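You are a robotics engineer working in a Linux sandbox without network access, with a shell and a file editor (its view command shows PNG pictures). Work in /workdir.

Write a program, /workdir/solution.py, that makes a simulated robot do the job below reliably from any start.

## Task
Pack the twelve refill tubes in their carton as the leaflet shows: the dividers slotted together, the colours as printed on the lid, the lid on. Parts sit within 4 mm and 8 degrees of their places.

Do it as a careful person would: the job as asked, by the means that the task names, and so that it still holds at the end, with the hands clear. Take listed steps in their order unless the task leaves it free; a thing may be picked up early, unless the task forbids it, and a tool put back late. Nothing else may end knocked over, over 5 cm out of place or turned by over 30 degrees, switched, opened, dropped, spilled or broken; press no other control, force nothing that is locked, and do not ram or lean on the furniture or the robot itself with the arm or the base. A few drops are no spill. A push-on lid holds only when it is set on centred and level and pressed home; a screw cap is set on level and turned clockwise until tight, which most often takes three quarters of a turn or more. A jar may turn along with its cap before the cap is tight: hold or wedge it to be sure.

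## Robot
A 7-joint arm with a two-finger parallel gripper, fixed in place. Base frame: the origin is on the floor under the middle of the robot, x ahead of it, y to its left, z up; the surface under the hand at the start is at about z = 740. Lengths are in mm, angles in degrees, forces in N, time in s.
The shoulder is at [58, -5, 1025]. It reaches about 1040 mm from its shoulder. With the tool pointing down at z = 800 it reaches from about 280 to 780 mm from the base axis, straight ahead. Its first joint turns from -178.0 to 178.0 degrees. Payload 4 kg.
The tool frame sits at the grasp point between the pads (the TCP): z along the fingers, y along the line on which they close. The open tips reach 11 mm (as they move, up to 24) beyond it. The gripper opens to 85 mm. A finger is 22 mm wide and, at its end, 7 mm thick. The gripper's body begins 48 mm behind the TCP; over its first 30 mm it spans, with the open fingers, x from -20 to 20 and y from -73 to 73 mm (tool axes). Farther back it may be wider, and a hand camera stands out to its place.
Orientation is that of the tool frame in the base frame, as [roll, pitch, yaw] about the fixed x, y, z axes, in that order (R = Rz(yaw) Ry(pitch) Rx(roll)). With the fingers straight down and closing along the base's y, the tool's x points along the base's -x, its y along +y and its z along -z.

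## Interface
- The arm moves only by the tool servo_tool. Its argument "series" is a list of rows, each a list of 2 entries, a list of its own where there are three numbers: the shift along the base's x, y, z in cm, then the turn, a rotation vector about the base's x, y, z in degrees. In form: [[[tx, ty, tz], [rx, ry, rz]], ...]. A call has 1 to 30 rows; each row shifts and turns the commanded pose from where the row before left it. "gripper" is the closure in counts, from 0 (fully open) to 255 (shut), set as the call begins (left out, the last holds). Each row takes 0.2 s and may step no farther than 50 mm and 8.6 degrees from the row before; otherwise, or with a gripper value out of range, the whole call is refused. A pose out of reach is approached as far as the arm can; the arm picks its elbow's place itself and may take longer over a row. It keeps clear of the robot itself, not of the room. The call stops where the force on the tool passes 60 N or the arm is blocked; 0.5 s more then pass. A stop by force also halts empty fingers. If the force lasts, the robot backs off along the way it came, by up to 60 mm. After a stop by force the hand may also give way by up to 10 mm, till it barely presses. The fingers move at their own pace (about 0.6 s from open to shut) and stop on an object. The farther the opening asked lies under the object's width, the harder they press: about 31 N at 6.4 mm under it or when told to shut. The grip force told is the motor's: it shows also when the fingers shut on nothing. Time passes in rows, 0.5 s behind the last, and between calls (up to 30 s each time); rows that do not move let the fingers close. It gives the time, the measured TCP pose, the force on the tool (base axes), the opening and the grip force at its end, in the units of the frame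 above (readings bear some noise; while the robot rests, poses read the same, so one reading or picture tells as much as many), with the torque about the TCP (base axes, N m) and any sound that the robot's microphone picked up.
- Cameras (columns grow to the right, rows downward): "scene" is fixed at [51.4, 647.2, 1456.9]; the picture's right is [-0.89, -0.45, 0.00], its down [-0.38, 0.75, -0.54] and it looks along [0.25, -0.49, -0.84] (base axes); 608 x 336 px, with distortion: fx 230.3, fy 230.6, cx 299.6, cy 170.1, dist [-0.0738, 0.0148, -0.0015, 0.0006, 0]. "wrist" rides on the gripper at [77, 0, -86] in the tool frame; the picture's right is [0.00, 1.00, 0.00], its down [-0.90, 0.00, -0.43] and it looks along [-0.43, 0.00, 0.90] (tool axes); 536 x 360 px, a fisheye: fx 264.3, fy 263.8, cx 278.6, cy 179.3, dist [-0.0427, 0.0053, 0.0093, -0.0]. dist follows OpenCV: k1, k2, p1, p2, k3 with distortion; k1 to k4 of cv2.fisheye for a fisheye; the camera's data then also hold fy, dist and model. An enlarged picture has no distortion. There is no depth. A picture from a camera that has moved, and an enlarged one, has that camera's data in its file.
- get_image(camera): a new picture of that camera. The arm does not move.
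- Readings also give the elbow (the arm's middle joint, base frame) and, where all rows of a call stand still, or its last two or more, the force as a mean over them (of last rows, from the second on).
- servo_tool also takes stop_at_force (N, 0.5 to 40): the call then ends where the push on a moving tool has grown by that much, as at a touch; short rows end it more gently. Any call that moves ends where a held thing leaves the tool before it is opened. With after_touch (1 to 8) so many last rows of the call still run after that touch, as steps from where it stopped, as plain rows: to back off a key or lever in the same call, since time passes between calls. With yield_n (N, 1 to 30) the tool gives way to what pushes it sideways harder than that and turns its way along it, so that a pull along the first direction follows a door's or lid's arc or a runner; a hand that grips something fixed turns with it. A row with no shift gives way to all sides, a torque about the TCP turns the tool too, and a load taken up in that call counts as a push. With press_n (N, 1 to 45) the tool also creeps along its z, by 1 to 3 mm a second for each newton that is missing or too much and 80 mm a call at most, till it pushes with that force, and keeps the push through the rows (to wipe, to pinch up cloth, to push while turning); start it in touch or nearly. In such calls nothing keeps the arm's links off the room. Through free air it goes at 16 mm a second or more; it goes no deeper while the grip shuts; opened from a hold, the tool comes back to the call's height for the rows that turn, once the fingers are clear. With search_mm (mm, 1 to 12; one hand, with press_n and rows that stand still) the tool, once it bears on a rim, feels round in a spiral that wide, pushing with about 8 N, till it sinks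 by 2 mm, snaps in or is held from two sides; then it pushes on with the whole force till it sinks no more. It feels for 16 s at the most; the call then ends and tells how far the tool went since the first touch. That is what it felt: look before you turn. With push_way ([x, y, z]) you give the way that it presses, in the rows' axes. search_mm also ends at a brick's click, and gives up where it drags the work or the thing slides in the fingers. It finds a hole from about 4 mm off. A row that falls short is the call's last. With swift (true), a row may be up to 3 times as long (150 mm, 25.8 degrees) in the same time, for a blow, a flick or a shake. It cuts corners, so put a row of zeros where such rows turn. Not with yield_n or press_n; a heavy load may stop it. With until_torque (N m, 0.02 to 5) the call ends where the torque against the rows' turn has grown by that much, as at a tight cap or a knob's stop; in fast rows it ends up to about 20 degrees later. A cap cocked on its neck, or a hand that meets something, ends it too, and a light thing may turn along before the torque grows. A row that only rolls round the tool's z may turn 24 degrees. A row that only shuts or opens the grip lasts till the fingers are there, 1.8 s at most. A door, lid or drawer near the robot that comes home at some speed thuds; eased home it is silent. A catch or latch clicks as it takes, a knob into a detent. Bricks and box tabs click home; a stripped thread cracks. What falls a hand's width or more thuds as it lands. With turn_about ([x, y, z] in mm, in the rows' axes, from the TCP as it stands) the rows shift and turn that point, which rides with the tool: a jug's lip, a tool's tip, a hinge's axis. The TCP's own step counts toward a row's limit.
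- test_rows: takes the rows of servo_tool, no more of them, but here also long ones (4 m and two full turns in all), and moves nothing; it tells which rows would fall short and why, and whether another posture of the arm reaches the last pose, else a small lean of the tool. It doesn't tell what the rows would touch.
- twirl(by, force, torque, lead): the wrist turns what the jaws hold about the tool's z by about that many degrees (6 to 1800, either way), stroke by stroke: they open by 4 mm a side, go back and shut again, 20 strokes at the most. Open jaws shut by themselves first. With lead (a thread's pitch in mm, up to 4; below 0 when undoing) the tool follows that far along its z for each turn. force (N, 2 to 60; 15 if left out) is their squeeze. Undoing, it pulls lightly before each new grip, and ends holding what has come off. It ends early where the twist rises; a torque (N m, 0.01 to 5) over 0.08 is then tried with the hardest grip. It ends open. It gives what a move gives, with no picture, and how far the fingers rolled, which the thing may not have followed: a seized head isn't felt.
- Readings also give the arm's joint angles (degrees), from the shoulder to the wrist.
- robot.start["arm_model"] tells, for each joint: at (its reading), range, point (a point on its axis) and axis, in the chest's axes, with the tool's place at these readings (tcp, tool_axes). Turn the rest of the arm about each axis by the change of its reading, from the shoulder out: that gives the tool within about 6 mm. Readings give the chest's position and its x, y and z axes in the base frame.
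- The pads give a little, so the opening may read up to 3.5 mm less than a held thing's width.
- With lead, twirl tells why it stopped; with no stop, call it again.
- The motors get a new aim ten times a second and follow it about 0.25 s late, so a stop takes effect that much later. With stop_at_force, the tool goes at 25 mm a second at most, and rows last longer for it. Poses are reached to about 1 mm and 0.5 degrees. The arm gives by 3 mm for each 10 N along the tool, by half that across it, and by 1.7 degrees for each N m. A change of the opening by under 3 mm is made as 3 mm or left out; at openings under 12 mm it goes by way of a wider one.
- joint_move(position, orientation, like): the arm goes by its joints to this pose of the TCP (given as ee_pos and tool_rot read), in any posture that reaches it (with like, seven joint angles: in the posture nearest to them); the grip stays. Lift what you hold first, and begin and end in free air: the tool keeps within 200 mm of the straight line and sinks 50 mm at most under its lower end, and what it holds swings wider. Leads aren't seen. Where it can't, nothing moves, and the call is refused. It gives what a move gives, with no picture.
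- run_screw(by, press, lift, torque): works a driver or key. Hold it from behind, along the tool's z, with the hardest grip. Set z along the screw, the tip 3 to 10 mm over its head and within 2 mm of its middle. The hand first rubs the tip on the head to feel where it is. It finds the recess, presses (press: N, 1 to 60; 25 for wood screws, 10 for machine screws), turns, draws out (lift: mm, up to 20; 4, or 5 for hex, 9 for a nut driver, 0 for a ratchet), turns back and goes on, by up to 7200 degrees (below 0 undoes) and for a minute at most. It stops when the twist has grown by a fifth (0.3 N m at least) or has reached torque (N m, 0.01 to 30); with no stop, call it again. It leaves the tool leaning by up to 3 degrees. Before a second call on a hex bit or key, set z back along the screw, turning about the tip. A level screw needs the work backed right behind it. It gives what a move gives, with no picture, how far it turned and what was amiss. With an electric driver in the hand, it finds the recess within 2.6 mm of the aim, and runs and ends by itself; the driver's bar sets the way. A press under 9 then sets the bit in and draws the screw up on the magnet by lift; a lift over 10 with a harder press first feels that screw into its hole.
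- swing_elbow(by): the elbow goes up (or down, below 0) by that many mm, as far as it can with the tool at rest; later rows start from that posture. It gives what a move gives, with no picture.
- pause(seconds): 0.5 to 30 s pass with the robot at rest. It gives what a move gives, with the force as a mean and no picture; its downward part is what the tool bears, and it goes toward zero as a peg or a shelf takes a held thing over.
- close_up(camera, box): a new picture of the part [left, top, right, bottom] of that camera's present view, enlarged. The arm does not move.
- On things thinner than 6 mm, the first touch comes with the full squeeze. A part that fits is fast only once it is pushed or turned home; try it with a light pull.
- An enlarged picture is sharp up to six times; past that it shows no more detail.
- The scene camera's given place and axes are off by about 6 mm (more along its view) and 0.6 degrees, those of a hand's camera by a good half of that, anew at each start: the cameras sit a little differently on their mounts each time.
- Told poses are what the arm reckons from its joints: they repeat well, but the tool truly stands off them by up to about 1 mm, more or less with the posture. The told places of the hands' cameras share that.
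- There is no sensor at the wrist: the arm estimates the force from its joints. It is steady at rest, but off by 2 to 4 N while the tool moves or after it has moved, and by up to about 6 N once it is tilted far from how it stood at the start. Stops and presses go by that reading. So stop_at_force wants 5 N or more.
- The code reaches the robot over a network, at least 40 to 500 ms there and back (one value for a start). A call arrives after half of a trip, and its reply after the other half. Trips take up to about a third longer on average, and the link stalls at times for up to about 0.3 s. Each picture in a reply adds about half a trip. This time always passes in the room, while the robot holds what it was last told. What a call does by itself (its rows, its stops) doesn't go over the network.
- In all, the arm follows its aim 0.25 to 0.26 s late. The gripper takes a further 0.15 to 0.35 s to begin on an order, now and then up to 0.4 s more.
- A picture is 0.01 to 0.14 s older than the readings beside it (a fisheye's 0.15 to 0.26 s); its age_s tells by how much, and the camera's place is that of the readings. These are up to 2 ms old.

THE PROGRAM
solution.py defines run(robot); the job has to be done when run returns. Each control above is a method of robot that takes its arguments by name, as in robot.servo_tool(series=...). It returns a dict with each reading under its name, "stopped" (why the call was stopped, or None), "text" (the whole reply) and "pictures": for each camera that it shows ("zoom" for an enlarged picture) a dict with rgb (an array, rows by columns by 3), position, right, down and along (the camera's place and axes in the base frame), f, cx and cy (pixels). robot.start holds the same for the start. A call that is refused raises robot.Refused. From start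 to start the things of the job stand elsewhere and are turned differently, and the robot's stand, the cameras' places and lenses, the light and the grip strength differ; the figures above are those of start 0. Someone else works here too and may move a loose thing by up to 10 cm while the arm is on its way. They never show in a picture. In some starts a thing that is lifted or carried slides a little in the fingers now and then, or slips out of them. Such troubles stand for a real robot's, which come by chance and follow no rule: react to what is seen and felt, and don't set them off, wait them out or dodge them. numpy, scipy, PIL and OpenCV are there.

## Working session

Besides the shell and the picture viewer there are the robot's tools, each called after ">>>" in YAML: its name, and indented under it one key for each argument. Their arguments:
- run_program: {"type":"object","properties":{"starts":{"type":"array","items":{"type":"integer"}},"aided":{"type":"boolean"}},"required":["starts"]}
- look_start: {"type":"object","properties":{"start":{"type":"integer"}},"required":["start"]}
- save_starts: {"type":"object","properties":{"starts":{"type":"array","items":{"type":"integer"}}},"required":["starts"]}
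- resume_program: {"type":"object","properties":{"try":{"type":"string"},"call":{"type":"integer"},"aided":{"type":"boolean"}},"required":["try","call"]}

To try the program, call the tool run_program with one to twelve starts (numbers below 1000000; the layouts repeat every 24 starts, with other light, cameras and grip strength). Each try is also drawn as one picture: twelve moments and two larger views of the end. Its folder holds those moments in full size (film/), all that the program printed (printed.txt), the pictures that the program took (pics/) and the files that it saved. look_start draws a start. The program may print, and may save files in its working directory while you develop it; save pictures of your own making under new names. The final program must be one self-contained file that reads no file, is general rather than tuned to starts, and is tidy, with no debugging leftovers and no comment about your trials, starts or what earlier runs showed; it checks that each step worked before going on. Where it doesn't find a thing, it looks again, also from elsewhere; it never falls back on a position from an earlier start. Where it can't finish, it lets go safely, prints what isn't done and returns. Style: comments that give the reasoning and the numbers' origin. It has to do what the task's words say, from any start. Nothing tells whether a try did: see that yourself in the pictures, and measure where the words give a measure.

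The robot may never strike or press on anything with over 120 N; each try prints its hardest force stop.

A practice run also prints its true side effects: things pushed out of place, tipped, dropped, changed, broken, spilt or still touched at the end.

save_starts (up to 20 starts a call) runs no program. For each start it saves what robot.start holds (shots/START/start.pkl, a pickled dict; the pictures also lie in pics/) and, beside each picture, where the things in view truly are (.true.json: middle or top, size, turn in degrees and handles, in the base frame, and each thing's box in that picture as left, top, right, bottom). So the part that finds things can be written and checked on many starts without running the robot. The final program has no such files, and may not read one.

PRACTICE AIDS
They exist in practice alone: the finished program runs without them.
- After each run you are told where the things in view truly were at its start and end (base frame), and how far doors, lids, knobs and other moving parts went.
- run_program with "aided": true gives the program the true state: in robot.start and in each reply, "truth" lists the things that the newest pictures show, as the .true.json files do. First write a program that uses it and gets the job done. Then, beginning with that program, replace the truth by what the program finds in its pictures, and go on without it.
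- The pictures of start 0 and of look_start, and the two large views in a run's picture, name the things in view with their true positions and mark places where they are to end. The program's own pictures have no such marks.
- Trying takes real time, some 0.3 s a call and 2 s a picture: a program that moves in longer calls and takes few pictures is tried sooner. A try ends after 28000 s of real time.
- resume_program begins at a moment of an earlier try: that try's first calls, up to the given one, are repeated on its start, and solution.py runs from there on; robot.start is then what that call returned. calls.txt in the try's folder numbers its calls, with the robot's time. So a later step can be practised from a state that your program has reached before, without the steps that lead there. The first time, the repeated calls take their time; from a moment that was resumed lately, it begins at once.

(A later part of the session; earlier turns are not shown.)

```bash
cd /workdir && cat src/k_job.py; cat dev/rec.py dev/build.sh dev/env.py dev/show.py
```

```text
# ---------------------------------------------------------------- the job

def apart(a, b):
    """How far two poses differ, with a degree counted as 2 mm, as at a long part's end."""
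    return float(np.linalg.norm(a.p - b.p) + 2 * np.linalg.norm(turn_of(a.R @ b.R.T)))


class Packer:
    # Overviews as (radius from the shoulder, azimuth from the carton): a near and a far ring, then the fringe.
    OVERVIEWS = ((340, 0), (340, 40), (540, 35), (540, 0), (540, -35), (340, -40))
    FRINGE = ((440, -20), (440, 20), (440, -65), (440, 60), (620, -35), (620, 30), (300, -75), (300, 70))

    def __init__(self, robot):
        self.robot, self.arm = robot, Arm(robot)
        self.reach = self.arm.reach
        self.bench = Bench(self.reach, TABLE)
        self.mount, self.mat = np.zeros(6), None
        self.held = self.grip = None

    # ---- moving

    def check_hold(self):
        """The fingers close up on a part that slips out."""
        part = self.held
        if part and not self.holds(part):
            part.pose, part.known = Pose.flat(*self.arm.tool.p[:2], part.pose.p[2], part.pose.yaw), False
            self.held = self.grip = None
            raise Trouble(f"the {part.name} slipped out of the fingers")

    def holds(self, part):
        return max(part.width - 5, 1.2) < self.arm.opening < part.width + 5

    def travel(self, goal):
        """Up, across and down to the goal."""
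        bench, arm = self.bench, self.arm
        for _ in range(3):
            start, end = (bench.lifted(tool, arm.opening, self.held, self.grip) for tool in (arm.tool, goal))
            poses = bench.way_across(arm, start, end, self.held, self.grip)
            if start.p[2] > arm.tool.p[2] + 1:
                poses = arm.way(arm.tool, start, 20.0, arc=False) + poses
            if end.p[2] > goal.p[2] + 1:
                poses += arm.way(end, goal, arc=False)
            arrived = arm.follow(poses)
            self.check_hold()
            arm.raise_elbow()
            if arrived:
                return
        raise Trouble("the arm did not get through: " + str(arm.last["stopped"] or "out of reach"))

    def lower(self, goal):
        """Lines up over the goal and feels its way down at 20 mm/s; gives how far above the goal it ended.
        8 N is clear of the 4 N by which the force reading strays."""
        arm = self.arm
        arm.straight(Pose((*goal.p[:2], arm.tool.p[2]), goal.R))
        self.check_hold()
        arm.straight(goal, step=4.0, stop_at_force=8)
        self.check_hold()
        return arm.tool.p[2] - goal.p[2]

    def rise(self):
        arm = self.arm
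        arm.straight(self.bench.lifted(arm.tool, arm.opening, self.held, self.grip), step=15.0)
        self.check_hold()

    def let_go(self, part):
        self.arm.grip(part.release)
        self.held = self.grip = None

    # ---- looking

    def look(self):
        picture = self.robot.get_image(camera="wrist")["pictures"]["wrist"]
        sight = Sight(picture, self.arm.tool, self.arm.opening, self.mat).remount(self.mount)
        self.mat = sight.mat
        return sight

    def past_load(self, sight):
        if self.held:
            sight.hide((self.arm.tool * self.grip.inverse())(box_corners(*self.held.body[0]) * 1.05))
        return sight

    def overview(self, radius, azimuth):
        """From 320 mm over the table. The camera looks 25 degrees back along the hand; the lean swings it outward."""
        azimuth = np.clip(azimuth, -110, 110)
        axes = hand_axes(azimuth, np.interp(radius, (340, 540), (8, 35)), azimuth)
        self.travel(Pose(self.reach.point(radius, azimuth, self.bench.table + 320), axes))
        return self.past_load(self.look())

    def find(self, thing):
        """Looks from over the thing's last place, then from ever farther overviews, till it is seen."""
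        bench = self.bench
        azimuth = self.reach.polar(bench.carton.pose.p)[1]
        spots = [(radius, azimuth + by) for radius, by in self.FRINGE + self.OVERVIEWS]
        if thing.pose:
            radius, toward = self.reach.polar(thing.pose.p)
            spots.sort(key=lambda spot: np.linalg.norm(self.reach.point(*spot, 0) - thing.pose.p))
            spots.insert(0, (np.clip(radius - 90, 320, 620), toward))
        sights = []
        for spot in spots:
            sights.append(self.overview(*spot))
            thing.search(sights[-4:], Plan(self.reach.point(spot[0] + 90, spot[1], 0), 320), bench)
            if thing.known:
                return
        raise Trouble(f"the {thing.name} was not found")

    def work_azimuth(self):
        """Which way the red and blue things on the mat lie in the scene camera's picture."""
        scene = Sight(self.robot.start["pictures"]["scene"])
        on_mat = cv2.blur(scene.fields["mat"], (25, 25)) > 0.3
        rows, columns = np.nonzero(on_mat & (np.maximum(scene.fields["red"], scene.fields["blue"]) > 0.7))
        polar = map(self.reach.polar, scene.on_level(np.column_stack([columns, rows]), TABLE + TUBE_HEIGHT / 2))
        near = [azimuth for radius, azimuth in polar if 300 < radius < 950 and abs(azimuth) < 110]
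        return float(np.percentile(near, 75) if len(near) > 20 else self.reach.polar(self.arm.tool.p)[1])

    def survey(self):
        """Finds the carton, calibrates the camera on it, and finds everything round it."""
        bench, carton = self.bench, self.bench.carton
        sights = []
        for azimuth in self.work_azimuth() + np.array([0, 35, -35, 70, -70, 105, -105]):
            sights.append(self.overview(430, azimuth))
            carton.search(sights, Plan(self.reach.point(600, azimuth, 0), 450, 2.5), bench)
            if carton.known:
                break
        else:
            raise Trouble("the carton was not found")
        radius, azimuth = self.reach.polar(carton.pose.p)
        sights += [self.overview(r, azimuth + by) for r, by in self.OVERVIEWS]
        middle = self.reach.point(600, azimuth, 0)
        bench.leaflet.search(sights, Plan(middle, 500, 4.0), bench)
        for yaw, lean, back in ((-80, 0, 30), (0, 20, 50), (80, 0, 30)):
            spot = self.reach.point(min(radius, 640) - back, azimuth, bench.table + 185)
            self.travel(Pose(spot, hand_axes(azimuth + yaw, lean, azimuth)))
            sights.append(self.look())
        self.mount, carton.pose = calibrate(sights, carton.pose)
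        bench.table = carton.pose.p[2]
        sights = [sight.remount(self.mount) for sight in sights]
        LOG('mount', self.mount, carton.pose, fit(sights, carton_outline, carton.pose)[1:])
        plan = Plan(middle, 600, 2.5)
        for thing in [bench.lid, bench.dividers[0], bench.dividers[-1]] + bench.tubes[::4]:
            thing.search(sights, plan, bench)
        if not bench.lid.known:
            self.find(bench.lid)

    # ---- taking and putting

    def choose(self, parts, place):
        """A part that can be brought to the place, and the grip for it."""
        bench = self.bench
        if not any(part.known for part in parts):
            self.find(parts[0])
        # Far parts are held askew, which the carton's middle leaves more room for than its ends.
        at_end = abs(place.p[0]) > 2.2 * PITCH
        for part in sorted((part for part in parts if part.known),
                           key=lambda part: self.reach.polar(part.pose.p)[0] * (1 if at_end else -1)):
            cost, grip = bench.plan(part, bench.carton.pose * place)
            LOG('TAKE', part.name, part.pose, cost, grip and np.round(lean_and_yaw(grip.R)[0]))
            if grip:
                return part, grip
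        raise Trouble(f"there is no way to take the {parts[0].name}")

    def take(self, parts, place):
        bench, arm = self.bench, self.arm
        for _ in range(4):
            part, grip = self.choose(parts, place)
            if abs(arm.opening - part.spread) > 3:
                arm.grip(part.spread)
            self.travel(bench.viewpoint(part, grip))
            sights, expected, around = [self.look()], part.pose, Plan(part.pose.p, 130)
            for colour in COLOURS:
                for tube in bench.loose(colour)[:1]:
                    tube.search(sights, around, bench)
            if not isinstance(part, Tube):
                part.note(part.confirm(sights, expected))
            if (part.known and apart(part.pose, expected) < 10
                    and bench.room(part.pose * grip, part.spread, bench.obstacles(part)) > 0):
                break
        else:
            raise Trouble(f"the {part.name} was not where it had been seen")
        early = self.lower(part.pose * grip)
        seen = part.confirm([self.look()], part.pose) if early < 3 else None
        if not seen or apart(seen, part.pose) > 5:
            part.known = False
            raise Trouble(f"the {part.name} was not between the fingers")
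        arm.grip(0)
        if not self.holds(part):
            part.known = False
            arm.grip(part.spread)
            raise Trouble(f"the fingers closed to {arm.opening:.0f} mm on the {part.name}")
        if isinstance(part, Tube):
            part.pose = spun(part.pose, bearing(np.cross(arm.tool.R[:, 1] @ part.pose.R, -UP)))
        self.held, self.grip = part, part.pose.inverse() * arm.tool
        self.rise()
        return part

    def aim(self, part, place):
        """Brings the held part over its place, and looks at both. Gives the place as the part is turned
        for it, and how far short of it the fingers have to let go."""
        bench, arm, carton = self.bench, self.arm, self.bench.carton
        for _ in range(4):
            if not carton.known:
                self.find(carton)
            cost, angle, short_of = bench.put(part, self.grip, carton.pose * place)
            LOG('PUT', part.name, cost, angle, short_of)
            if angle is None:
                raise Trouble(f"there is no way to put the {part.name} in as it is held")
            above = bench.raised(carton.pose * spun(place, angle) * self.grip, part.width, part, self.grip)
            self.travel(self.beside(above) if part is bench.lid else above)
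            sight, expected = self.look(), carton.pose
            believed = arm.tool * self.grip.inverse()
            if not isinstance(part, Divider):
                seen = part.confirm([sight], believed, FREE if part is bench.lid else [0, 1, 2, 4])
                if seen and (part is bench.lid or apart(seen, believed) > 8):
                    self.grip = seen.inverse() * arm.tool
            carton.note(carton.confirm([self.past_load(sight)], expected))
            if carton.known and apart(carton.pose, expected) < 8:
                return spun(place, angle), short_of
        raise Trouble("the carton was not where it had been seen")

    def beside(self, above):
        """The lid hides the carton under it: from 150 mm aside, and 50 mm on, the camera sees both sides and an end."""
        bench = self.bench
        ahead = unit(above.R[:, 0] * (1, 1, 0))
        spots = [above.shifted(bench.carton.pose.R[:, 1] * v + ahead * u + UP * 20) for v in (-150, 150) for u in (50, 30)]
        return min(spots, key=lambda spot: self.bench.strain(spot) + self.reach.polar(spot.p)[0] / 100)

    def put(self, part, place):
        bench, arm, carton = self.bench, self.arm, self.bench.carton
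        for _ in range(3):
            turned, short_of = self.aim(part, place)
            goal = carton.pose * turned * self.grip
            if part is bench.lid:
                self.travel(bench.raised(goal, part.width, part, self.grip))
            left = self.lower(goal.shifted(UP * (short_of - 1.5))) + short_of - 1.5
            LOG('left', left)
            if left < max(short_of + 2, 15):
                break
            self.rise()
        else:
            raise Trouble(f"the {part.name} met something {left:.0f} mm short of its place")
        if part is bench.lid:
            arm.straight(goal.shifted(-UP * 9), step=2.0, stop_at_force=25)
        self.let_go(part)
        part.packed, part.place = True, turned
        self.rise()
        sight = self.look()
        if part is not bench.lid:
            carton.note(carton.confirm([sight], carton.pose))
        seen = part.confirm([sight], carton.pose * turned, FREE if part is bench.lid else None)
        LOG('placed', seen and carton.pose.local(seen.p) - turned.p)

    def put_back(self):
        """Sets a held part down where it was taken."""
        part = self.held
        if part:
            goal = part.pose * self.grip
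            self.travel(self.bench.raised(goal, part.width, part, self.grip))
            self.lower(goal)
            self.let_go(part)

    def install(self, parts, place):
        """Brings one of these parts to the place, beginning afresh after a mishap."""
        for _ in range(5):
            try:
                self.put_back()
                self.put(self.take([part for part in parts if not part.packed], place), place)
                return
            except Trouble as trouble:
                print("Again:", trouble)
        raise Trouble(f"a {parts[0].name} could not be put in")

    def pack(self):
        """In the leaflet's order: short dividers, long divider, back row, front row, lid."""
        bench = self.bench
        self.survey()
        top = FLOOR + DIVIDER_HEIGHT
        for k in range(-2, 3):
            self.install(bench.dividers[:-1], Pose.flat(k * PITCH, 0, top, 90))
        self.install(bench.dividers[-1:], Pose.flat(0, 0, top, 0))
        cells = [(Pose((dot[0], np.sign(dot[1]) * ROW, FLOOR + TUBE_HEIGHT / 2)), colour)
                 for dot, colour in zip(lid_dots(), bench.lid.colours)]
        away = bench.carton.pose.R[:, 1] @ (bench.carton.pose.p - self.reach.shoulder)
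        for place, colour in sorted(cells, key=lambda cell: -away * cell[0].p[1]):
            self.install(bench.loose(colour), place)
        self.install([bench.lid], Pose.flat(0, 0, CARTON[2] + 2.5, 0))
        self.arm.straight(self.arm.tool.shifted(UP * 60))


def run(robot):
    packer = Packer(robot)
    try:
        packer.pack()
    except Trouble as trouble:
        print("Not done:", trouble)

# ======== development only
import pickle as _pk, time as _tm
_f = open('log.txt', 'w')
def LOG(*a):
    with np.printoptions(precision=2, suppress=True, linewidth=200):
        _f.write(' '.join(('%.2f' % x if isinstance(x, float) and abs(x) < 1 else '%.1f' % x if isinstance(x, float) else 'P[%s|%s]' % (np.round(x.p, 1), np.round(turn_of(x.R), 1)) if isinstance(x, Pose) else str(x)) for x in a) + '\n'); _f.flush()
class Rec:
    def __init__(s, robot):
        s._r = robot; s.start = robot.start; s.Refused = robot.Refused; s.n = 0; s.last = robot.start
        s.f = open('calls.pkl', 'wb'); _pk.dump((0, 'start', {}, dict(robot.start)), s.f); s.f.flush()
    def __getattr__(s, name):
        def call(**kw):
            s.n += 1
            r = getattr(s._r, name)(**kw)
            _pk.dump((s.n, name, kw, dict(r)), s.f); s.f.flush()
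            if 'ee_pos' in r:
                extra = [l for l in r['text'].split('\n') if not l.startswith(('time_s', 'ee_pos', 'tool_rot', 'contact_f', 'ft_t', 'gripper_', 'joint', 'elbow', 'chest', 'mean force'))]
                LOG('  #%d' % s.n, name[:5], len(kw.get('series', [])), ' '.join('%s=%s' % (k[:4], v) for k, v in kw.items() if k != 'series'), 't%.0f' % r['time_s'], *r['ee_pos'], '|', *[int(x) for x in r['tool_rot']], 'F', *[int(x) for x in r['contact_force']], 'w', r['gripper_width'], 'g%d' % r['gripper_force'], 'q', *[int(q) for q in r['joint angles']], ' | '.join(e[:110] for e in extra))
            else:
                LOG('  #%d' % s.n, name, kw.get('camera', ''))
            return r
        return call
_run = run
def run(robot):
    import builtins, traceback
    def _p(*a): LOG('PRINT', *a); builtins.print(*a)
    globals()['print'] = _p
    t = _tm.time()
    try: _run(Rec(robot))
    except Exception: LOG(traceback.format_exc()); raise
    finally: LOG('real', _tm.time() - t, 'cpu', _tm.process_time())
cd /workdir && cat src/*.py dev/rec.py > solution.py && python3 -m py_compile solution.py && echo built
import glob
from load import *
from sheet import sheet
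for _f in sorted(glob.glob('/workdir/src/*.py')): exec(compile(open(_f).read(),_f,'exec'))
def LOG(*a): print(*a)
def tool_of(last): return Pose(last['ee_pos'],Rotation.from_euler('xyz',last['tool_rot'],degrees=True).as_matrix())
def sights(run):
    out=[]
    for n,P,last,T in pics(run):
        if P.get('model')!='fisheye': continue
        t=tool_of(last)
        s=Sight(P,t,last['gripper_width']); s.n=n; s.truth=T; out.append(s)
    return out
def bgr(s): return s.rgb[...,::-1].copy()
def dots(im,px,c=(0,255,255),k=1):
    for p in np.reshape(px,(-1,2)): cv2.circle(im,tuple(((p+.5)*k*16-8).astype(int).tolist()),12,c,-1,cv2.LINE_AA,4)
    return im
def paint(s):
    F=s.fields; o=np.zeros((s.height,s.width,3),np.float32)
    for k,c in dict(red=(0,0,255),blue=(255,60,0),yellow=(0,255,255),card=(40,90,140),mat=(0,90,0),white=(255,255,255)).items(): o+=F[k][...,None]*c
    return np.clip(o*(0.25+.75*s.clear[...,None])+(1-s.clear[...,None])*(60,0,60),0,255).astype(np.uint8)
SET=(0,1,4,5,10,14,15,17,22,23)
from env import *
def S_(run):
    return {s.n:s for s in sights(run)}
def lab(s):
    im=bgr(s); cv2.putText(im,str(s.n),(4,16),0,.6,(0,255,255),2); return im
if __name__=='__main__':
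    D=S_(sys.argv[1]); 
    if len(sys.argv)==2: print(list(D))
    else: sheet([lab(D[int(n)]) for n in sys.argv[2:]],cols=3 if len(sys.argv)!=6 else 2)
```

>>> run_program:
  starts: [5,0,23]

```text
start 5: the program ran to its end; ended at 57 s after 16 calls; force stops 0; side effects: none; picture: runs/013_start5/film.png
truly, at the start (base frame, mm): tube carton middle [578.0, 160.0, 775.0], turned -83.0 degrees; short divider middle [397.0, 539.0, 770.0], turned -10.0 degrees; short divider middle [391.0, 507.0, 770.0], turned -10.0 degrees; short divider middle [385.0, 476.0, 770.0], turned -10.0 degrees; short divider middle [379.0, 445.0, 770.0], turned -10.0 degrees; short divider middle [373.0, 413.0, 770.0], turned -10.0 degrees; long divider middle [496.0, 469.0, 770.0], turned -81.0 degrees; red refill tube middle [327.0, -106.0, 770.0], turned -176.0 degrees; blue refill tube middle [513.0, -247.0, 770.0], turned 4.0 degrees; yellow refill tube middle [654.0, -257.0, 770.0], turned 115.0 degrees; yellow refill tube middle [330.0, -271.0, 770.0], turned -76.0 degrees; red refill tube middle [378.0, -48.0, 770.0], turned -41.0 degrees; blue refill tube middle [483.0, -86.0, 770.0], turned -100.0 degrees; blue refill tube middle [566.0, -150.0, 770.0], turned 49.0 degrees; red refill tube middle [371.0, -192.0, 770.0], turned 103.0 degrees; yellow refill tube middle [383.0, 157.0, 770.0], turned 157.0 degrees
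truly, at the end (base frame, mm): tube carton middle [578.0, 160.0, 775.0], turned -83.0 degrees; short divider middle [397.0, 539.0, 770.0], turned -10.0 degrees; short divider middle [391.0, 507.0, 770.0], turned -10.0 degrees; short divider middle [385.0, 476.0, 770.0], turned -10.0 degrees; short divider middle [379.0, 445.0, 770.0], turned -10.0 degrees; short divider middle [373.0, 413.0, 770.0], turned -10.0 degrees; long divider middle [496.0, 469.0, 770.0], turned -81.0 degrees; red refill tube middle [327.0, -106.0, 770.0], turned -176.0 degrees; blue refill tube middle [513.0, -247.0, 770.0], turned 4.0 degrees; yellow refill tube middle [654.0, -257.0, 770.0], turned 115.0 degrees; yellow refill tube middle [330.0, -271.0, 770.0], turned -76.0 degrees; red refill tube middle [378.0, -48.0, 770.0], turned -41.0 degrees; blue refill tube middle [483.0, -86.0, 770.0], turned -100.0 degrees; blue refill tube middle [566.0, -150.0, 770.0], turned 49.0 degrees; red refill tube middle [371.0, -192.0, 770.0], turned 103.0 degrees; yellow refill tube middle [383.0, 157.0, 770.0], turned 157.0 degrees
Not done: the carton was not found

start 0: the program ran to its end; ended at 285 s after 134 calls; force stops 0; side effects: none; picture: runs/013_start0/film.png
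truly, at the start (base frame, mm): tube carton middle [468.0, 501.0, 775.0], turned -47.0 degrees; short divider middle [149.0, 510.0, 770.0], turned 64.0 degrees; short divider middle [177.0, 496.0, 770.0], turned 64.0 degrees; short divider middle [206.0, 482.0, 770.0], turned 64.0 degrees; short divider middle [235.0, 468.0, 770.0], turned 64.0 degrees; short divider middle [264.0, 454.0, 770.0], turned 64.0 degrees; long divider middle [201.0, 640.0, 770.0], turned -45.0 degrees; red refill tube middle [595.0, 362.0, 770.0], turned 30.0 degrees; blue refill tube middle [668.0, 13.0, 770.0], turned -82.0 degrees; yellow refill tube middle [827.0, 397.0, 770.0], turned -45.0 degrees; yellow refill tube middle [441.0, 320.0, 770.0], turned -85.0 degrees; red refill tube middle [409.0, 391.0, 770.0], turned 156.0 degrees; blue refill tube middle [716.0, 138.0, 770.0], turned 23.0 degrees; blue refill tube middle [560.0, 216.0, 770.0], turned -140.0 degrees; red refill tube middle [499.0, 112.0, 770.0], turned 149.0 degrees; yellow refill tube middle [333.0, 312.0, 770.0], turned 88.0 degrees
truly, at the end (base frame, mm): tube carton middle [470.0, 501.0, 775.0], turned -47.0 degrees; short divider middle [530.0, 436.0, 763.0], turned 43.0 degrees; short divider middle [500.0, 468.0, 763.0], turned 43.0 degrees; short divider middle [470.0, 501.0, 763.0], turned 43.0 degrees; short divider middle [440.0, 533.0, 763.0], turned 43.0 degrees; short divider middle [410.0, 565.0, 763.0], turned 43.0 degrees; long divider middle [201.0, 640.0, 770.0], turned -45.0 degrees; red refill tube middle [595.0, 362.0, 770.0], turned 30.0 degrees; blue refill tube middle [668.0, 13.0, 770.0], turned -82.0 degrees; yellow refill tube middle [827.0, 397.0, 770.0], turned -45.0 degrees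; yellow refill tube middle [441.0, 320.0, 770.0], turned -85.0 degrees; blue refill tube middle [716.0, 138.0, 770.0], turned 23.0 degrees; blue refill tube middle [560.0, 216.0, 770.0], turned -140.0 degrees; red refill tube middle [499.0, 112.0, 770.0], turned 149.0 degrees; yellow refill tube middle [607.0, 112.0, 770.0], turned -20.0 degrees; blue refill tube middle [629.0, 298.0, 770.0], turned -103.0 degrees
Again: the long divider was not between the fingers
Again: the long divider was not between the fingers
Again: the long divider was not between the fingers
Again: the long divider was not between the fingers
Again: the long divider was not between the fingers
Not done: a long divider could not be put in

start 23: the program ran to its end; ended at 448 s after 236 calls; force stops 0; side effects: none; picture: runs/013_start23/film.png
truly, at the start (base frame, mm): tube carton middle [460.0, -511.0, 775.0], turned 177.0 degrees; short divider middle [764.0, -343.0, 770.0], turned -99.0 degrees; short divider middle [732.0, -338.0, 770.0], turned -99.0 degrees; short divider middle [701.0, -333.0, 770.0], turned -99.0 degrees; short divider middle [669.0, -329.0, 770.0], turned -99.0 degrees; short divider middle [637.0, -324.0, 770.0], turned -99.0 degrees; long divider middle [759.0, -443.0, 770.0], turned 177.0 degrees; red refill tube middle [35.0, -308.0, 770.0], turned 4.0 degrees; blue refill tube middle [43.0, -496.0, 770.0], turned 25.0 degrees; yellow refill tube middle [384.0, -403.0, 770.0], turned 143.0 degrees; yellow refill tube middle [173.0, -564.0, 770.0], turned 4.0 degrees; red refill tube middle [175.0, -492.0, 770.0], turned -179.0 degrees; blue refill tube middle [215.0, -376.0, 770.0], turned -77.0 degrees; blue refill tube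 middle [280.0, -454.0, 770.0], turned -63.0 degrees; red refill tube middle [115.0, -410.0, 770.0], turned 66.0 degrees; yellow refill tube middle [554.0, -294.0, 770.0], turned -33.0 degrees
truly, at the end (base frame, mm): tube carton middle [468.0, -516.0, 775.0], turned 178.0 degrees; short divider middle [556.0, -519.0, 763.0], turned -92.0 degrees; short divider middle [512.0, -518.0, 763.0], turned -92.0 degrees; short divider middle [468.0, -516.0, 763.0], turned -91.0 degrees; short divider middle [424.0, -515.0, 763.0], turned -92.0 degrees; short divider middle [380.0, -513.0, 763.0], turned -92.0 degrees; long divider middle [759.0, -443.0, 770.0], turned 177.0 degrees; red refill tube middle [35.0, -308.0, 770.0], turned 4.0 degrees; blue refill tube middle [43.0, -496.0, 770.0], turned 25.0 degrees; yellow refill tube middle [384.0, -403.0, 770.0], turned 143.0 degrees; yellow refill tube middle [173.0, -564.0, 770.0], turned 4.0 degrees; red refill tube middle [175.0, -492.0, 770.0], turned -179.0 degrees; blue refill tube middle [215.0, -376.0, 770.0], turned -77.0 degrees; blue refill tube middle [280.0, -454.0, 770.0], turned -63.0 degrees; red refill tube middle [115.0, -410.0, 770.0], turned 66.0 degrees; yellow refill tube middle [554.0, -294.0, 770.0], turned -33.0 degrees
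Again: the short divider met something 41 mm short of its place
Again: the short divider met something 37 mm short of its place
Again: the short divider met something 36 mm short of its place
Again: the long divider was not between the fingers
Again: the long divider was not between the fingers
Again: the long divider was not between the fingers
Again: the long divider was not between the fingers
Again: the long divider was not between the fingers
Not done: a long divider could not be put in
```

```bash
cd /workdir && cat runs/013_start5/log.txt | cut -c1-220; echo; grep -v '^  #' runs/013_start0/log.txt | cut -c1-200 | head -90
```

```text
  #1 servo 30  t7 489.3 -30.4 1061.1 | -179 -20 -4 F -1 0 -1 w 85.1 g0 q 11 2 16 104 -1 52 2 
  #2 get_image wrist
search carton P[[581.1 162.4 740. ]|[ 0.   0.  97.5]] 0.70
  fit carton [-1.94  0.03  0.  ] [ 0.    0.   -0.78] [34 43 24  7] [43 43 24 24] False
  #3 servo 9  t11 428.5 220.6 1059.3 | 179 -19 31 F 0 0 -1 w 85.1 g0 q 29 3 -2 104 0 52 0 
  #4 get_image wrist
search carton P[[579.8 160.9 740. ]|[ 0.   0.  97.5]] 0.75
  fit carton [ 0.82 -1.45  0.  ] [ 0.    0.   -0.76] [78 45  6 47] [86 86 48 48] False
  #5 servo 16  t18 393.6 -270.7 1059.2 | -179 -20 -39 F -1 1 0 w 85.1 g0 q -10 2 30 105 -2 52 2 
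  #6 get_image wrist
search carton P[[ 213.4 -573.1  740. ]|[  0.    0.  127.5]] 0.03
  #7 servo 22  t25 235.8 392.7 1059.4 | -179 -20 66 F 0 0 -1 w 85.1 g0 q 52 3 -14 104 1 52 0 
  #8 get_image wrist
search carton P[[572.4 235.4 740. ]|[ 0.  0. 95.]] 0.14
  #9 servo 29  t33 178.0 -412.5 1059.2 | -179 -19 -74 F 0 0 0 w 85.1 g0 q -27 3 50 105 -4 52 5 
  #10 get_image wrist
search carton P[[ 397.2 -791.9  740. ]|[ 0.  0. 90.]] 0.07
  #11 servo 30  t42 117.5 425.5 1059.5 | 179 -20 82 F 0 0 0 w 85.1 g0 q 60 4 -22 103 2 52 -2 
  #12 servo 5  t44 -21.4 421.1 1059.4 | 179 -20 100 F 0 -1 0 w 85.1 g0 q 70 4 -32 103 4 52 -3 
  #13 get_image wrist
search carton P[[251.4 484.2 740. ]|[  0.    0.  167.5]] 0.02
  #14 servo 30  t54 313.5 -346.6 1059.3 | 179 -20 -54 F 0 0 0 w 85.1 g0 q -17 2 38 105 -2 52 2 
  #15 servo 12  t57 -80.0 -405.2 1059.2 | 179 -19 -109 F 0 -1 0 w 85.1 g0 q -44 4 70 105 -6 52 8 
  #16 get_image wrist
search carton P[[ 214. -332.  740.]|[ 0.  0. 90.]] 0.03
PRINT Not done: the carton was not found
real 64.4 cpu 13.2

way fault [2.0, 4.0, 4.0, 4.0, 4.0]
search carton P[[463.6 499.9 740. ]|[  0.   0. 135.]] 0.41
  fit carton [ 0.66 -1.58  0.  ] [ 0.    0.   -1.49] [35 43 24 24] [43 43 24 24] True
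search leaflet P[[560.5 543.  740. ]|[  0.    0.  -44.9]] 0.88
mount [ 1.94 -0.78 -2.99  0.01  0.29  0.12] P[[467.9 500.4 739.1]|[  0.    0.  133.4]] (array([322, 321, 189, 186]), array([364, 352, 193, 188]))
search lid P[[319.  807.  766.1]|[ 0.  0. 48.]] 0.91
  fit lid [-1.15 -0.41  0.  ] [ 0.    0.   -0.68] [36 36 18 16 31 28 36 36 36 36 36 24] [36 36 36 36 36 28 36 36 36 36 36 24] True
search short divider P[[206.5 482.  789.1]|[ 0.  0. 64.]] 0.62
  fit short divider [0.15 0.44 0.  ] [0.   0.   0.17] [28 42 10 10] [28 42 10 15] True
  fit short divider [0.22 0.46 0.  ] [0.   0.   0.14] [30 42 10  9] [30 42 10 14] True
  fit short divider [-0.21  0.65  0.  ] [0.   0.   0.09] [29 15 10  5] [30 15 10  5] True
  fit short divider [-0.26  0.69  0.  ] [0.   0.   0.14] [35 28 15 10] [35 28 15 10] True
  fit short divider [-0.12  0.72  0.  ] [0.   0.   0.07] [42 42 15 15] [42 42 15 15] True
search long divider P[[201.5 637.  789.1]|[  0.    0.  135.9]] 0.69
  fit long divider [ 2.07 -1.86  0.  ] [ 0.   0.  -0.9] [80 80 15 10] [90 80 15 10] True
  fit red tube [-0.13  1.41  0.  ] [0. 0. 0.] [59 49 41] [59 49 42] True
  fit red tube [ 0.65 -0.33  0.  ] [0. 0. 0.] [49 45 42] [49 47 42] True
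  fit red tube [-1.77 -2.17  0.  ] [0. 0. 0.] [57 51 42] [57 51 42] True
  fit red tube [-1.08 -0.72  0.  ] [0. 0. 0.] [39 34 39] [39 51 42] True
  fit blue tube [-0.29 -1.05  0.  ] [0. 0. 0.] [59 49 42] [59 49 42] True
  fit blue tube [0.67 0.97 0.  ] [0. 0. 0.] [39 50 33] [39 52 37] True
  fit blue tube [0.48 0.3  0.  ] [0. 0. 0.] [58 47 39] [58 50 42] True
  fit blue tube [-0.26  0.43  0.  ] [0. 0. 0.] [35 41 32] [39 45 37] True
  fit yellow tube [-0.51 -0.03  0.  ] [0. 0. 0.] [34 48 32] [41 48 36] True
  fit yellow tube [-0.85  0.74  0.  ] [0. 0. 0.] [65 35 28] [72 40 28] True
  fit yellow tube [-0.37  2.52  0.  ] [0. 0. 0.] [49 42 28] [54 54 42] True
  fit yellow tube [-1.15 -2.33  0.  ] [0. 0. 0.] [ 1 44 22] [19 44 22] False
TAKE short divider P[[148.2 510.3 789.1]|[ 0.   0.  64.1]] 0.00 [0. 0. 0.]
  fit short divider [-0.78 -0.49  0.  ] [ 0.    0.   -0.11] [14 14  5  5] [14 14  5  5] True
  fit short divider [0.08 0.   0.  ] [0.   0.   0.11] [ 9 14  0  5] [11 14  0  5] True
PUT short divider 0.00 180 0.00
  fit carton [-0.2   0.15  0.  ] [0.   0.   0.02] [21 23 22 24] [43 23 22 24] True
left 2.0
  fit carton [-0.64 -0.31  0.  ] [0.   0.   0.13] [25 22 17 24] [43 22 17 24] True
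  fit short divider [-0.04  0.32  0.  ] [ 0.    0.   -0.05] [14 13  0  0] [14 14  5  5] True
placed [0.32 0.04 0.  ]
TAKE short divider P[[177.  496.1 789.1]|[ 0.   0.  64.1]] 0.00 [0. 0. 0.]
  fit short divider [-0.14 -0.46  0.  ] [ 0.    0.   -0.11] [14 14  5  5] [14 14  5  5] True
  fit short divider [-0.42 -0.11  0.  ] [0.   0.   0.02] [11 14  0  5] [11 14  0  5] True
PUT short divider 0.00 180 0.00
  fit carton [0.33 0.02 0.  ] [ 0.    0.   -0.05] [24 15 24 24] [43 15 24 24] True
left 0.10
  fit carton [-0.82  0.24  0.  ] [ 0.   0.  -0.1] [22 15 21 24] [43 15 21 24] True
  fit short divider [-2.98  0.08  0.  ] [ 0.    0.   -0.19] [13 14  0  5] [14 14  5  5] True
placed [0.08 2.98 0.  ]
TAKE short divider P[[205.8 482.1 789.1]|[ 0.   0.  64.1]] 0.00 [0. 0. 0.]
  fit short divider [-0.23 -0.51  0.  ] [ 0.    0.   -0.26] [14 14  5  5] [14 14  5  5] True
  fit short divider [-0.19 -0.33  0.  ] [0.   0.   0.19] [11 14  0  5] [11 14  0  5] True
PUT short divider 0.00 180 0.00
  fit carton [-0.03  0.01  0.  ] [0.   0.   0.01] [28 15 24 19] [43 15 24 24] True
left 0.20
  fit carton [-0.13 -0.27  0.  ] [0.   0.   0.02] [19 13 24 24] [43 13 24 24] True
  fit short divider [-3.1  0.1  0. ] [ 0.    0.   -0.19] [13 14  0  5] [14 14  5  5] True
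placed [0.1 3.1 0. ]
TAKE short divider P[[234.9 468.4 789.1]|[ 0.   0.  64.1]] 0.00 [0. 0. 0.]
  fit short divider [-0.72 -0.57  0.  ] [0.   0.   0.05] [14 14  5  5] [14 14  5  5] True
  fit short divider [-0.26  0.09  0.  ] [ 0.   0.  -0.3] [10 14  0  5] [10 14  0  5] True
PUT short divider 0.00 180 0.00
  fit carton [0.81 0.22 0.  ] [ 0.    0.   -0.01] [28 15 24 24] [43 15 24 24] True
left -0.10
  fit carton [-0.3   0.06  0.  ] [ 0.   0.  -0.1] [26 15 24 22] [43 15 24 22] True
  fit short divider [-3.01  0.29  0.  ] [ 0.    0.   -0.36] [13 14  0  5] [14 14  5  5] True
placed [0.29 3.01 0.  ]
TAKE short divider P[[263.7 454.3 789.1]|[ 0.   0.  64.2]] 0.00 [0. 0. 0.]
  fit short divider [-0.64 -0.6   0.  ] [0.   0.   0.01] [14 14  5  5] [14 14  5  5] True
  fit short divider [-0.13 -0.2   0.  ] [ 0.    0.   -0.17] [11 14  0  5] [11 14  0  5] True
PUT short divider 0.00 180 0.00
  fit carton [ 0.7  -0.13  0.  ] [0.  0.  0.1] [38 21  2 22] [43 21 24 22] False
search carton P[[468.4 499.7 739.1]|[  0.    0.  132.5]] 0.73
  fit carton [ 0.31 -0.85  0.  ] [0.   0.   0.89] [40 29 24 24] [41 29 24 24] True
PUT short divider 0.00 180 0.00
  fit carton [-0.    0.41  0.  ] [ 0.    0.   -0.05] [38 22 24 22] [43 22 24 22] True
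left 2.0
  fit carton [-0.62 -0.07  0.  ] [ 0.    0.   -0.29] [34 22 16 17] [41 22 19 17] True
  fit short divider [ 0.84 -0.5   0.  ] [ 0.   0.  -0.1] [14 13  5  0] [14 14  5  5] True
placed [-0.5  -0.84  0.  ]
TAKE long divider P[[201.3 639.8 789.1]|[  0.   0. 135.]] 3.7 [0. 0. 0.]
  fit long divider [-0.02  0.62  0.  ] [ 0.    0.   -0.13] [40 40  5  5] [40 40  5  5] True
  fit long divider [-0.67 -0.86  0.  ] [0.   0.   0.05] [ 3 39  0  0] [ 3 39  0  0] False
PRINT Again: the long divider was not between the fingers
search long divider P[[200.8 637.4 789.1]|[  0.    0.  134.4]] 0.94
  fit long divider [ 1.73 -2.2   0.  ] [0.   0.   0.68] [40 40  5  5] [40 40  5  5] True
TAKE long divider P[[201.2 640.1 789.1]|[  0.   0. 135.]] 3.7 [0. 0. 0.]
  fit long divider [-0.42  0.97  0.  ] [ 0.    0.   -0.18] [40 40  5  5] [40 40  5  5] True
  fit long divider [ 0.03 -1.15  0.  ] [0.   0.   0.14] [ 3 39  0  0] [ 3 39  0  0] False
PRINT Again: the long divider was not between the fingers
search long divider P[[200.8 637.2 789.1]|[  0.    0.  134.4]] 0.93
  fit long divider [ 2.11 -2.32  0.  ] [0.   0.   0.69] [40 40  5  5] [40 40  5  5] True
TAKE long divider P[[201.  640.3 789.1]|[  0.    0.  135.1]] 3.7 [0. 0. 0.]
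  fit long divider [-0.81  0.6   0.  ] [ 0.    0.   -0.17] [40 40  5  5] [40 40  5  5] True
```

```bash
cd /workdir && cat runs/013_start23/log.txt | cut -c1-200 | head -150
```

```text
  #1 servo 21  t5 252.6 -384.7 1059.5 | 179 -20 -63 F 0 0 0 w 85.3 g0 q -65 3 -1 104 0 52 0 
  #2 get_image wrist
search carton P[[ 458.6 -516.3  740. ]|[  0.    0.  177.5]] 0.69
  fit carton [ 0.78 -0.09  0.  ] [ 0.    0.   -0.94] [43 41 24 24] [43 41 24 24] True
  #3 servo 6  t8 267.0 -268.5 1059.7 | -179 -8 -52 F 0 0 0 w 85.3 g0 q -58 -1 -5 105 0 67 0 
  #4 get_image wrist
  #5 servo 8  t11 393.0 -72.1 1060.1 | 179 -7 -12 F 0 0 0 w 85.3 g0 q -36 0 -24 104 0 67 0 
  #6 get_image wrist
  #7 servo 8  t13 574.8 -161.9 1059.4 | -179 -35 -17 F 0 0 -1 w 85.3 g0 q -40 11 -26 103 11 31 -9 
  #8 get_image wrist
  #9 servo 11  t16 389.1 -427.8 1060.5 | -179 -35 -52 F 0 0 -1 w 85.3 g0 q -61 10 -10 103 3 31 -3 
  #10 get_image wrist
  #11 servo 11  t19 84.8 -538.8 1059.9 | 179 -35 -87 F 1 0 0 w 85.3 g0 q -84 10 3 103 0 31 1 
  #12 get_image wrist
  #13 servo 8  t22 45.9 -339.7 1059.3 | -179 -7 -92 F 0 0 0 w 85.3 g0 q -84 -1 8 105 0 67 0 
  #14 get_image wrist
search leaflet P[[ 410.1 -679.1  740. ]|[  0.    0.  177.6]] 0.90
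  #15 servo 13  t26 432.3 -482.8 925.2 | -180 0 -132 F -1 0 0 w 85.3 g0 q -51 46 3 58 -2 75 -78 
  #16 get_image wrist
  #17 servo 16  t30 419.9 -467.6 925.8 | 179 -20 -52 F 0 0 0 w 85.3 g0 q -62 32 -16 90 15 38 -12 
  #18 get_image wrist
  #19 servo 16  t34 431.8 -483.0 923.4 | -179 0 27 F -1 0 0 w 85.3 g0 q -67 51 -36 56 27 79 64 
  #20 get_image wrist
mount [-2.32  1.97  1.83 -0.07 -0.38 -0.16] P[[ 460.4 -510.9  741.2]|[  0.    0.  176.6]] (array([344, 309, 145, 180]), array([345, 370, 163, 185]))
search lid P[[ 766.1 -620.1  768.2]|[ 0.  0. 88.]] 0.87
  fit lid [0.54 1.31 0.  ] [0.   0.   1.09] [36 36 36 36 36 24 33 29 11 14 24 24] [36 36 36 36 36 24 33 36 36 34 24 24] True
search short divider P[[ 698.6 -335.1  791.2]|[ 0.  0. 80.]] 0.70
  fit short divider [ 2.17 -2.62  0.  ] [0. 0. 1.] [42 42 15 15] [42 42 15 15] True
  fit short divider [ 1.92 -2.41  0.  ] [0.  0.  0.9] [42 42 15 10] [42 42 15 15] True
  fit short divider [ 1.17 -2.36  0.  ] [0.   0.   0.88] [42 42 15 15] [42 42 15 15] True
  fit short divider [ 0.16 -2.38  0.  ] [0.   0.   0.95] [42 42 15 15] [42 42 15 15] True
  fit short divider [ 0.06 -2.3   0.  ] [0.   0.   0.96] [42 42 15 11] [42 42 15 15] True
search long divider P[[ 756.1 -442.6  791.2]|[  0.    0.  177.6]] 0.47
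  fit long divider [-3.1   0.62  0.  ] [ 0.  0. -1.] [111 120  10  15] [111 120  10  15] True
  fit red tube [-1.2  -0.45  0.  ] [0. 0. 0.] [29 50 33] [29 51 34] True
  fit red tube [-0.53 -0.28  0.  ] [0. 0. 0.] [36 40 31] [36 40 31] True
  fit red tube [-0.77  0.16  0.  ] [0. 0. 0.] [20 40 24] [20 40 25] True
  fit red tube [-1.04  1.99  0.  ] [0. 0. 0.] [37 48 31] [37 52 32] True
  fit blue tube [-0.16 -0.92  0.  ] [0. 0. 0.] [60 48 42] [60 48 42] True
  fit blue tube [-0.37  0.7   0.  ] [0. 0. 0.] [40 39 35] [40 41 35] True
  fit blue tube [0.1 1.7 0. ] [0. 0. 0.] [43 49 35] [43 49 35] True
  fit blue tube [-0.48  1.61  0.  ] [0. 0. 0.] [27 32 26] [27 43 29] True
  fit yellow tube [0.57 0.89 0.  ] [0. 0. 0.] [39 51 32] [39 51 37] True
  fit yellow tube [0.22 0.1  0.  ] [0. 0. 0.] [49 39 29] [51 51 36] True
  fit yellow tube [3.11 0.16 0.  ] [0. 0. 0.] [17 51 27] [20 51 27] True
  fit yellow tube [1.19 1.33 0.  ] [0. 0. 0.] [47 48 36] [58 50 42] True
  fit yellow tube [-8.8  -2.94  0.  ] [0. 0. 0.] [ 0 18  0] [41 50 36] False
TAKE short divider P[[ 764.6 -344.5  791.2]|[ 0.  0. 81.]] 35.2 [  5. -32.   0.]
  #21 servo 1 grip=203 t51 432.1 -482.8 924.6 | -179 0 27 F -1 0 0 w 17.3 g0 q -67 51 -36 56 27 79 64 
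  #22 servo 23  t56 763.6 -331.2 867.4 | -174 -31 -99 F 0 0 1 w 17.3 g0 q -11 73 11 19 20 78 -85 
  #23 get_image wrist
  fit short divider [0.98 1.06 0.  ] [ 0.   0.  -0.1] [14 14  5  5] [14 14  5  5] True
  #24 servo 2  t57 763.2 -331.0 867.6 | -174 -32 -99 F 0 0 0 w 17.3 g0 q -11 73 11 19 20 78 -86 
  #25 servo 19 stop=8 t62 763.7 -331.1 797.2 | -173 -32 -99 F 0 0 0 w 17.3 g0 q -11 76 12 26 21 69 -90 
  #26 get_image wrist
  fit short divider [ 0.3  -0.03  0.  ] [0.   0.   0.21] [14  4  5  0] [14  9  5  0] True
  #27 servo 1 grip=255 t63 763.7 -330.9 797.6 | -173 -32 -99 F 0 0 0 w 2.7 g16 q -11 76 12 26 21 70 -90 
  #28 servo 8  t65 764.1 -330.5 874.8 | -173 -32 -99 F 0 1 0 w 2.7 g17 q -11 72 11 20 20 78 -85 
PUT short divider 0.83 180 0.00
  #29 servo 10  t68 546.0 -503.8 875.9 | -173 -32 -93 F 1 0 1 w 2.7 g16 q -30 47 10 76 26 36 -74 
  #30 get_image wrist
  fit carton [-0.23 -0.36  0.  ] [ 0.    0.   -0.02] [10 42 16 24] [10 42 16 24] True
  #31 servo 2  t69 547.7 -504.2 875.8 | -173 -31 -93 F 0 1 -1 w 2.7 g16 q -31 47 9 75 26 36 -74 
  #32 servo 23 stop=8 t73 548.5 -504.3 833.1 | -173 -32 -93 F 0 0 1 w 2.7 g16 q -29 51 12 77 26 30 -77 stopped in row 14: the force on the tool changed by as much as was asked; the commanded pose now 
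left 42.5
  #33 servo 5  t74 548.0 -503.2 874.8 | -173 -32 -93 F 1 0 0 w 2.7 g16 q -30 47 11 75 25 36 -73 
PUT short divider 0.83 180 0.00
  #34 servo 2  t75 547.6 -503.6 874.9 | -173 -32 -93 F 1 1 0 w 2.7 g16 q -30 47 11 75 25 36 -73 
  #35 get_image wrist
  fit carton [-0.31 -0.12  0.  ] [0.   0.   0.06] [10 42 16 24] [10 42 16 24] True
  #36 servo 2  t76 547.3 -503.7 876.3 | -173 -31 -93 F 1 0 0 w 2.7 g16 q -30 47 10 75 25 36 -73 
  #37 servo 23 stop=8 t80 547.6 -503.2 831.5 | -173 -32 -93 F 0 0 1 w 2.7 g16 q -29 51 13 77 25 30 -76 stopped in row 14: the force on the tool changed by as much as was asked; the commanded pose now 
left 40.9
  #38 servo 5  t81 546.9 -503.2 875.8 | -173 -32 -93 F 0 0 0 w 2.7 g16 q -29 47 12 76 24 35 -73 
PUT short divider 0.83 180 0.00
  #39 servo 2  t82 548.0 -503.2 875.1 | -173 -32 -93 F 0 0 0 w 2.7 g16 q -29 47 12 75 24 35 -73 
  #40 get_image wrist
  fit carton [-1.06  0.31  0.  ] [0.   0.   0.01] [10 42 16 24] [10 42 16 24] True
  #41 servo 2  t84 547.9 -503.2 874.9 | -174 -32 -93 F 0 0 0 w 2.7 g16 q -29 48 12 75 24 36 -72 
  #42 servo 23 stop=8 t87 547.9 -504.6 831.6 | -173 -32 -93 F 1 0 0 w 2.7 g16 q -28 51 13 77 24 30 -75 stopped in row 14: the force on the tool changed by as much as was asked; the commanded pose now 
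left 41.0
  #43 servo 5  t89 548.3 -503.9 875.5 | -173 -32 -93 F 0 0 0 w 2.7 g16 q -29 48 12 75 23 35 -72 
PRINT Again: the short divider met something 41 mm short of its place
  #44 servo 10  t91 763.5 -330.5 876.0 | -173 -31 -99 F 0 0 0 w 2.7 g16 q -11 72 15 19 16 78 -84 
  #45 servo 2  t92 763.6 -330.9 875.0 | -173 -32 -99 F 0 0 0 w 2.7 g16 q -11 73 15 18 16 79 -85 
  #46 servo 21 stop=8 t97 764.0 -331.6 814.1 | -173 -32 -99 F 0 0 0 w 2.7 g16 q -10 74 16 27 16 69 -89 stopped in row 19: the force on the tool changed by as much as was asked; the commanded pose now 
  #47 servo 1 grip=218 t98 763.8 -331.3 813.8 | -173 -31 -99 F 1 0 -1 w 11.9 g0 q -10 75 16 25 16 71 -88 
TAKE short divider P[[ 763.7 -343.4  791.2]|[ 0.   0.  80.9]] 36.5 [  5. -32.   0.]
  #48 servo 1 grip=203 t99 763.8 -331.3 813.8 | -173 -31 -99 F 0 0 -1 w 16.7 g0 q -10 75 16 25 16 71 -88 
  #49 servo 6  t101 763.2 -329.7 867.2 | -173 -31 -99 F 0 0 0 w 16.7 g0 q -10 72 16 22 16 76 -85 
  #50 get_image wrist
  fit short divider [ 0.39 -2.34  0.  ] [0.   0.   2.93] [14 14  5  5] [14 14  5  5] True
  #51 servo 2  t102 765.1 -330.5 867.5 | -174 -32 -95 F 0 1 0 w 16.7 g0 q -10 71 15 25 16 73 -83 
  #52 servo 19 stop=8 t107 765.2 -331.0 796.8 | -173 -31 -96 F 0 0 0 w 16.7 g0 q -10 74 16 30 16 65 -87 
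  #53 get_image wrist
  fit short divider [0.58 0.15 0.  ] [0.   0.   0.03] [14  7  5  0] [14  9  5  0] True
  #54 servo 1 grip=255 t108 765.1 -330.9 797.0 | -173 -31 -96 F 0 0 0 w 2.7 g16 q -10 74 16 30 16 65 -87 
  #55 servo 8  t110 765.3 -330.6 874.9 | -173 -31 -96 F 0 0 0 w 2.7 g16 q -10 70 16 25 15 73 -82 
PUT short divider 0.79 180 0.00
  #56 servo 10  t113 547.6 -504.0 875.3 | -174 -31 -93 F 0 1 0 w 2.7 g16 q -28 48 14 75 20 36 -70 
  #57 get_image wrist
  fit carton [-0.89  0.76  0.  ] [ 0.    0.   -0.02] [10 41 16 24] [10 41 16 24] True
  #58 servo 2  t114 550.0 -503.9 874.8 | -174 -31 -93 F 0 1 0 w 2.7 g16 q -28 48 14 74 20 36 -70 
  #59 servo 23 stop=8 t118 550.1 -504.3 828.0 | -173 -32 -93 F 0 1 0 w 2.7 g16 q -27 52 16 77 20 30 -73 stopped in row 15: the force on the tool changed by as much as was asked; the commanded pose now
left 38.0
  #60 servo 6  t120 549.5 -503.9 874.7 | -173 -32 -93 F 0 0 0 w 2.7 g16 q -28 48 15 75 20 35 -69 
PUT short divider 0.78 180 0.00
  #61 servo 2  t121 549.6 -505.2 874.7 | -174 -31 -93 F 0 0 0 w 2.7 g16 q -28 48 14 74 19 36 -69 
  #62 get_image wrist
  fit carton [-1.16  0.12  0.  ] [0.   0.   0.06] [ 9 42 16 24] [ 9 42 16 24] True
  #63 servo 2  t122 549.8 -504.0 874.9 | -173 -32 -93 F 0 0 0 w 2.7 g16 q -28 48 14 75 20 35 -69 
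  #64 servo 23 stop=8 t126 550.9 -504.6 827.5 | -173 -32 -93 F 0 0 1 w 2.7 g16 q -26 52 17 77 20 30 -72 stopped in row 16: the force on the tool changed by as much as was asked; the commanded pose now
left 37.5
  #65 servo 6  t127 549.8 -503.9 874.5 | -173 -31 -93 F 1 0 0 w 2.7 g16 q -27 48 15 75 18 35 -69 
PUT short divider 0.77 180 0.00
  #66 servo 2  t128 550.1 -504.3 874.9 | -174 -31 -93 F 0 0 0 w 2.7 g16 q -27 48 15 74 18 36 -68 
  #67 get_image wrist
  fit carton [-0.57 -0.43  0.  ] [0.   0.   0.05] [ 9 42 16 24] [ 9 42 16 24] True
  #68 servo 2  t130 551.1 -504.7 875.4 | -173 -31 -93 F 0 0 0 w 2.7 g16 q -28 48 15 74 18 35 -69 
  #69 servo 23 stop=8 t133 551.7 -504.1 827.4 | -173 -32 -93 F 1 1 1 w 2.7 g16 q -26 52 17 77 19 29 -71 stopped in row 15: the force on the tool changed by as much as was asked; the commanded pose now
left 37.4
  #70 servo 6  t135 551.2 -503.9 874.8 | -174 -31 -93 F 0 0 0 w 2.7 g16 q -27 48 16 74 18 35 -68 
PRINT Again: the short divider met something 37 mm short of its place
  #71 servo 9  t138 764.8 -330.7 874.5 | -173 -31 -95 F 1 0 0 w 2.7 g16 q -10 70 18 26 12 73 -81 
  #72 servo 2  t139 765.0 -330.9 874.9 | -173 -32 -96 F 0 0 0 w 2.7 g16 q -9 70 19 25 12 73 -82 
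  #73 servo 21 stop=8 t143 765.1 -331.4 798.2 | -173 -31 -96 F 1 0 1 w 2.7 g16 q -9 74 19 30 12 65 -85 
  #74 servo 1 grip=218 t145 765.0 -331.3 796.9 | -173 -31 -96 F 1 0 0 w 11.9 g0 q -9 74 19 30 12 65 -85 
TAKE short divider P[[ 766.1 -343.4  791.2]|[ 0.   0.  83.8]] 33.7 [  5. -32.   0.]
  #75 servo 1 grip=203 t146 765.1 -331.3 797.2 | -173 -31 -96 F 1 0 0 w 16.7 g0 q -9 74 19 30 12 65 -85 
  #76 servo 6  t148 764.5 -330.7 866.9 | -173 -31 -96 F 0 1 0 w 16.7 g0 q -9 70 19 26 12 72 -82 
  #77 get_image wrist
  fit short divider [ 0.12 -1.74  0.  ] [0.   0.   3.01] [14 14  5  5] [14 14  5  5] True
  #78 servo 2  t149 766.8 -330.1 867.7 | -173 -32 -93 F 0 0 0 w 16.7 g0 q -9 69 19 30 12 69 -80 
  #79 servo 19 stop=8 t154 766.3 -330.1 797.3 | -173 -32 -93 F 0 0 0 w 16.7 g0 q -8 73 19 34 12 61 -83 
  #80 get_image wrist
  fit short divider [0.02 0.23 0.  ] [0.   0.   0.04] [14  8  5  0] [14 10  5  0] True
  #81 servo 1 grip=255 t155 766.3 -330.2 797.5 | -174 -32 -93 F 0 0 0 w 2.7 g16 q -8 73 19 34 12 61 -83 
  #82 servo 8  t157 766.3 -330.1 875.4 | -173 -32 -93 F 0 0 0 w 2.7 g16 q -9 68 19 30 12 69 -79 
PUT short divider 0.79 180 0.00
  #83 servo 10  t160 551.2 -503.0 875.2 | -174 -32 -93 F 0 1 0 w 2.7 g16 q -26 48 17 75 17 35 -67 
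  #84 get_image wrist
  fit carton [-0.78 -0.04  0.  ] [ 0.    0.   -0.03] [10 42 16 24] [10 42 16 24] True
  #85 servo 2  t161 551.5 -502.8 874.9 | -174 -32 -93 F 0 1 0 w 2.7 g17 q -26 48 17 75 17 35 -67 
  #86 servo 23 stop=8 t164 552.6 -503.9 827.5 | -173 -32 -93 F 0 0 0 w 2.7 g16 q -26 52 18 76 18 30 -71 stopped in row 15: the force on the tool changed by as much as was asked; the commanded pose now
left 37.0
  #87 servo 6  t166 552.5 -503.0 875.4 | -173 -32 -93 F 0 0 0 w 2.7 g16 q -27 48 17 75 17 35 -68 
PUT short divider 0.78 180 0.00
  #88 servo 2  t167 551.1 -504.1 875.1 | -173 -31 -93 F 1 0 0 w 2.7 g16 q -27 48 16 74 17 36 -68 
  #89 get_image wrist
  fit carton [-0.27  1.4   0.  ] [ 0.    0.   -0.13] [10 42 17 24] [10 42 17 24] True
```

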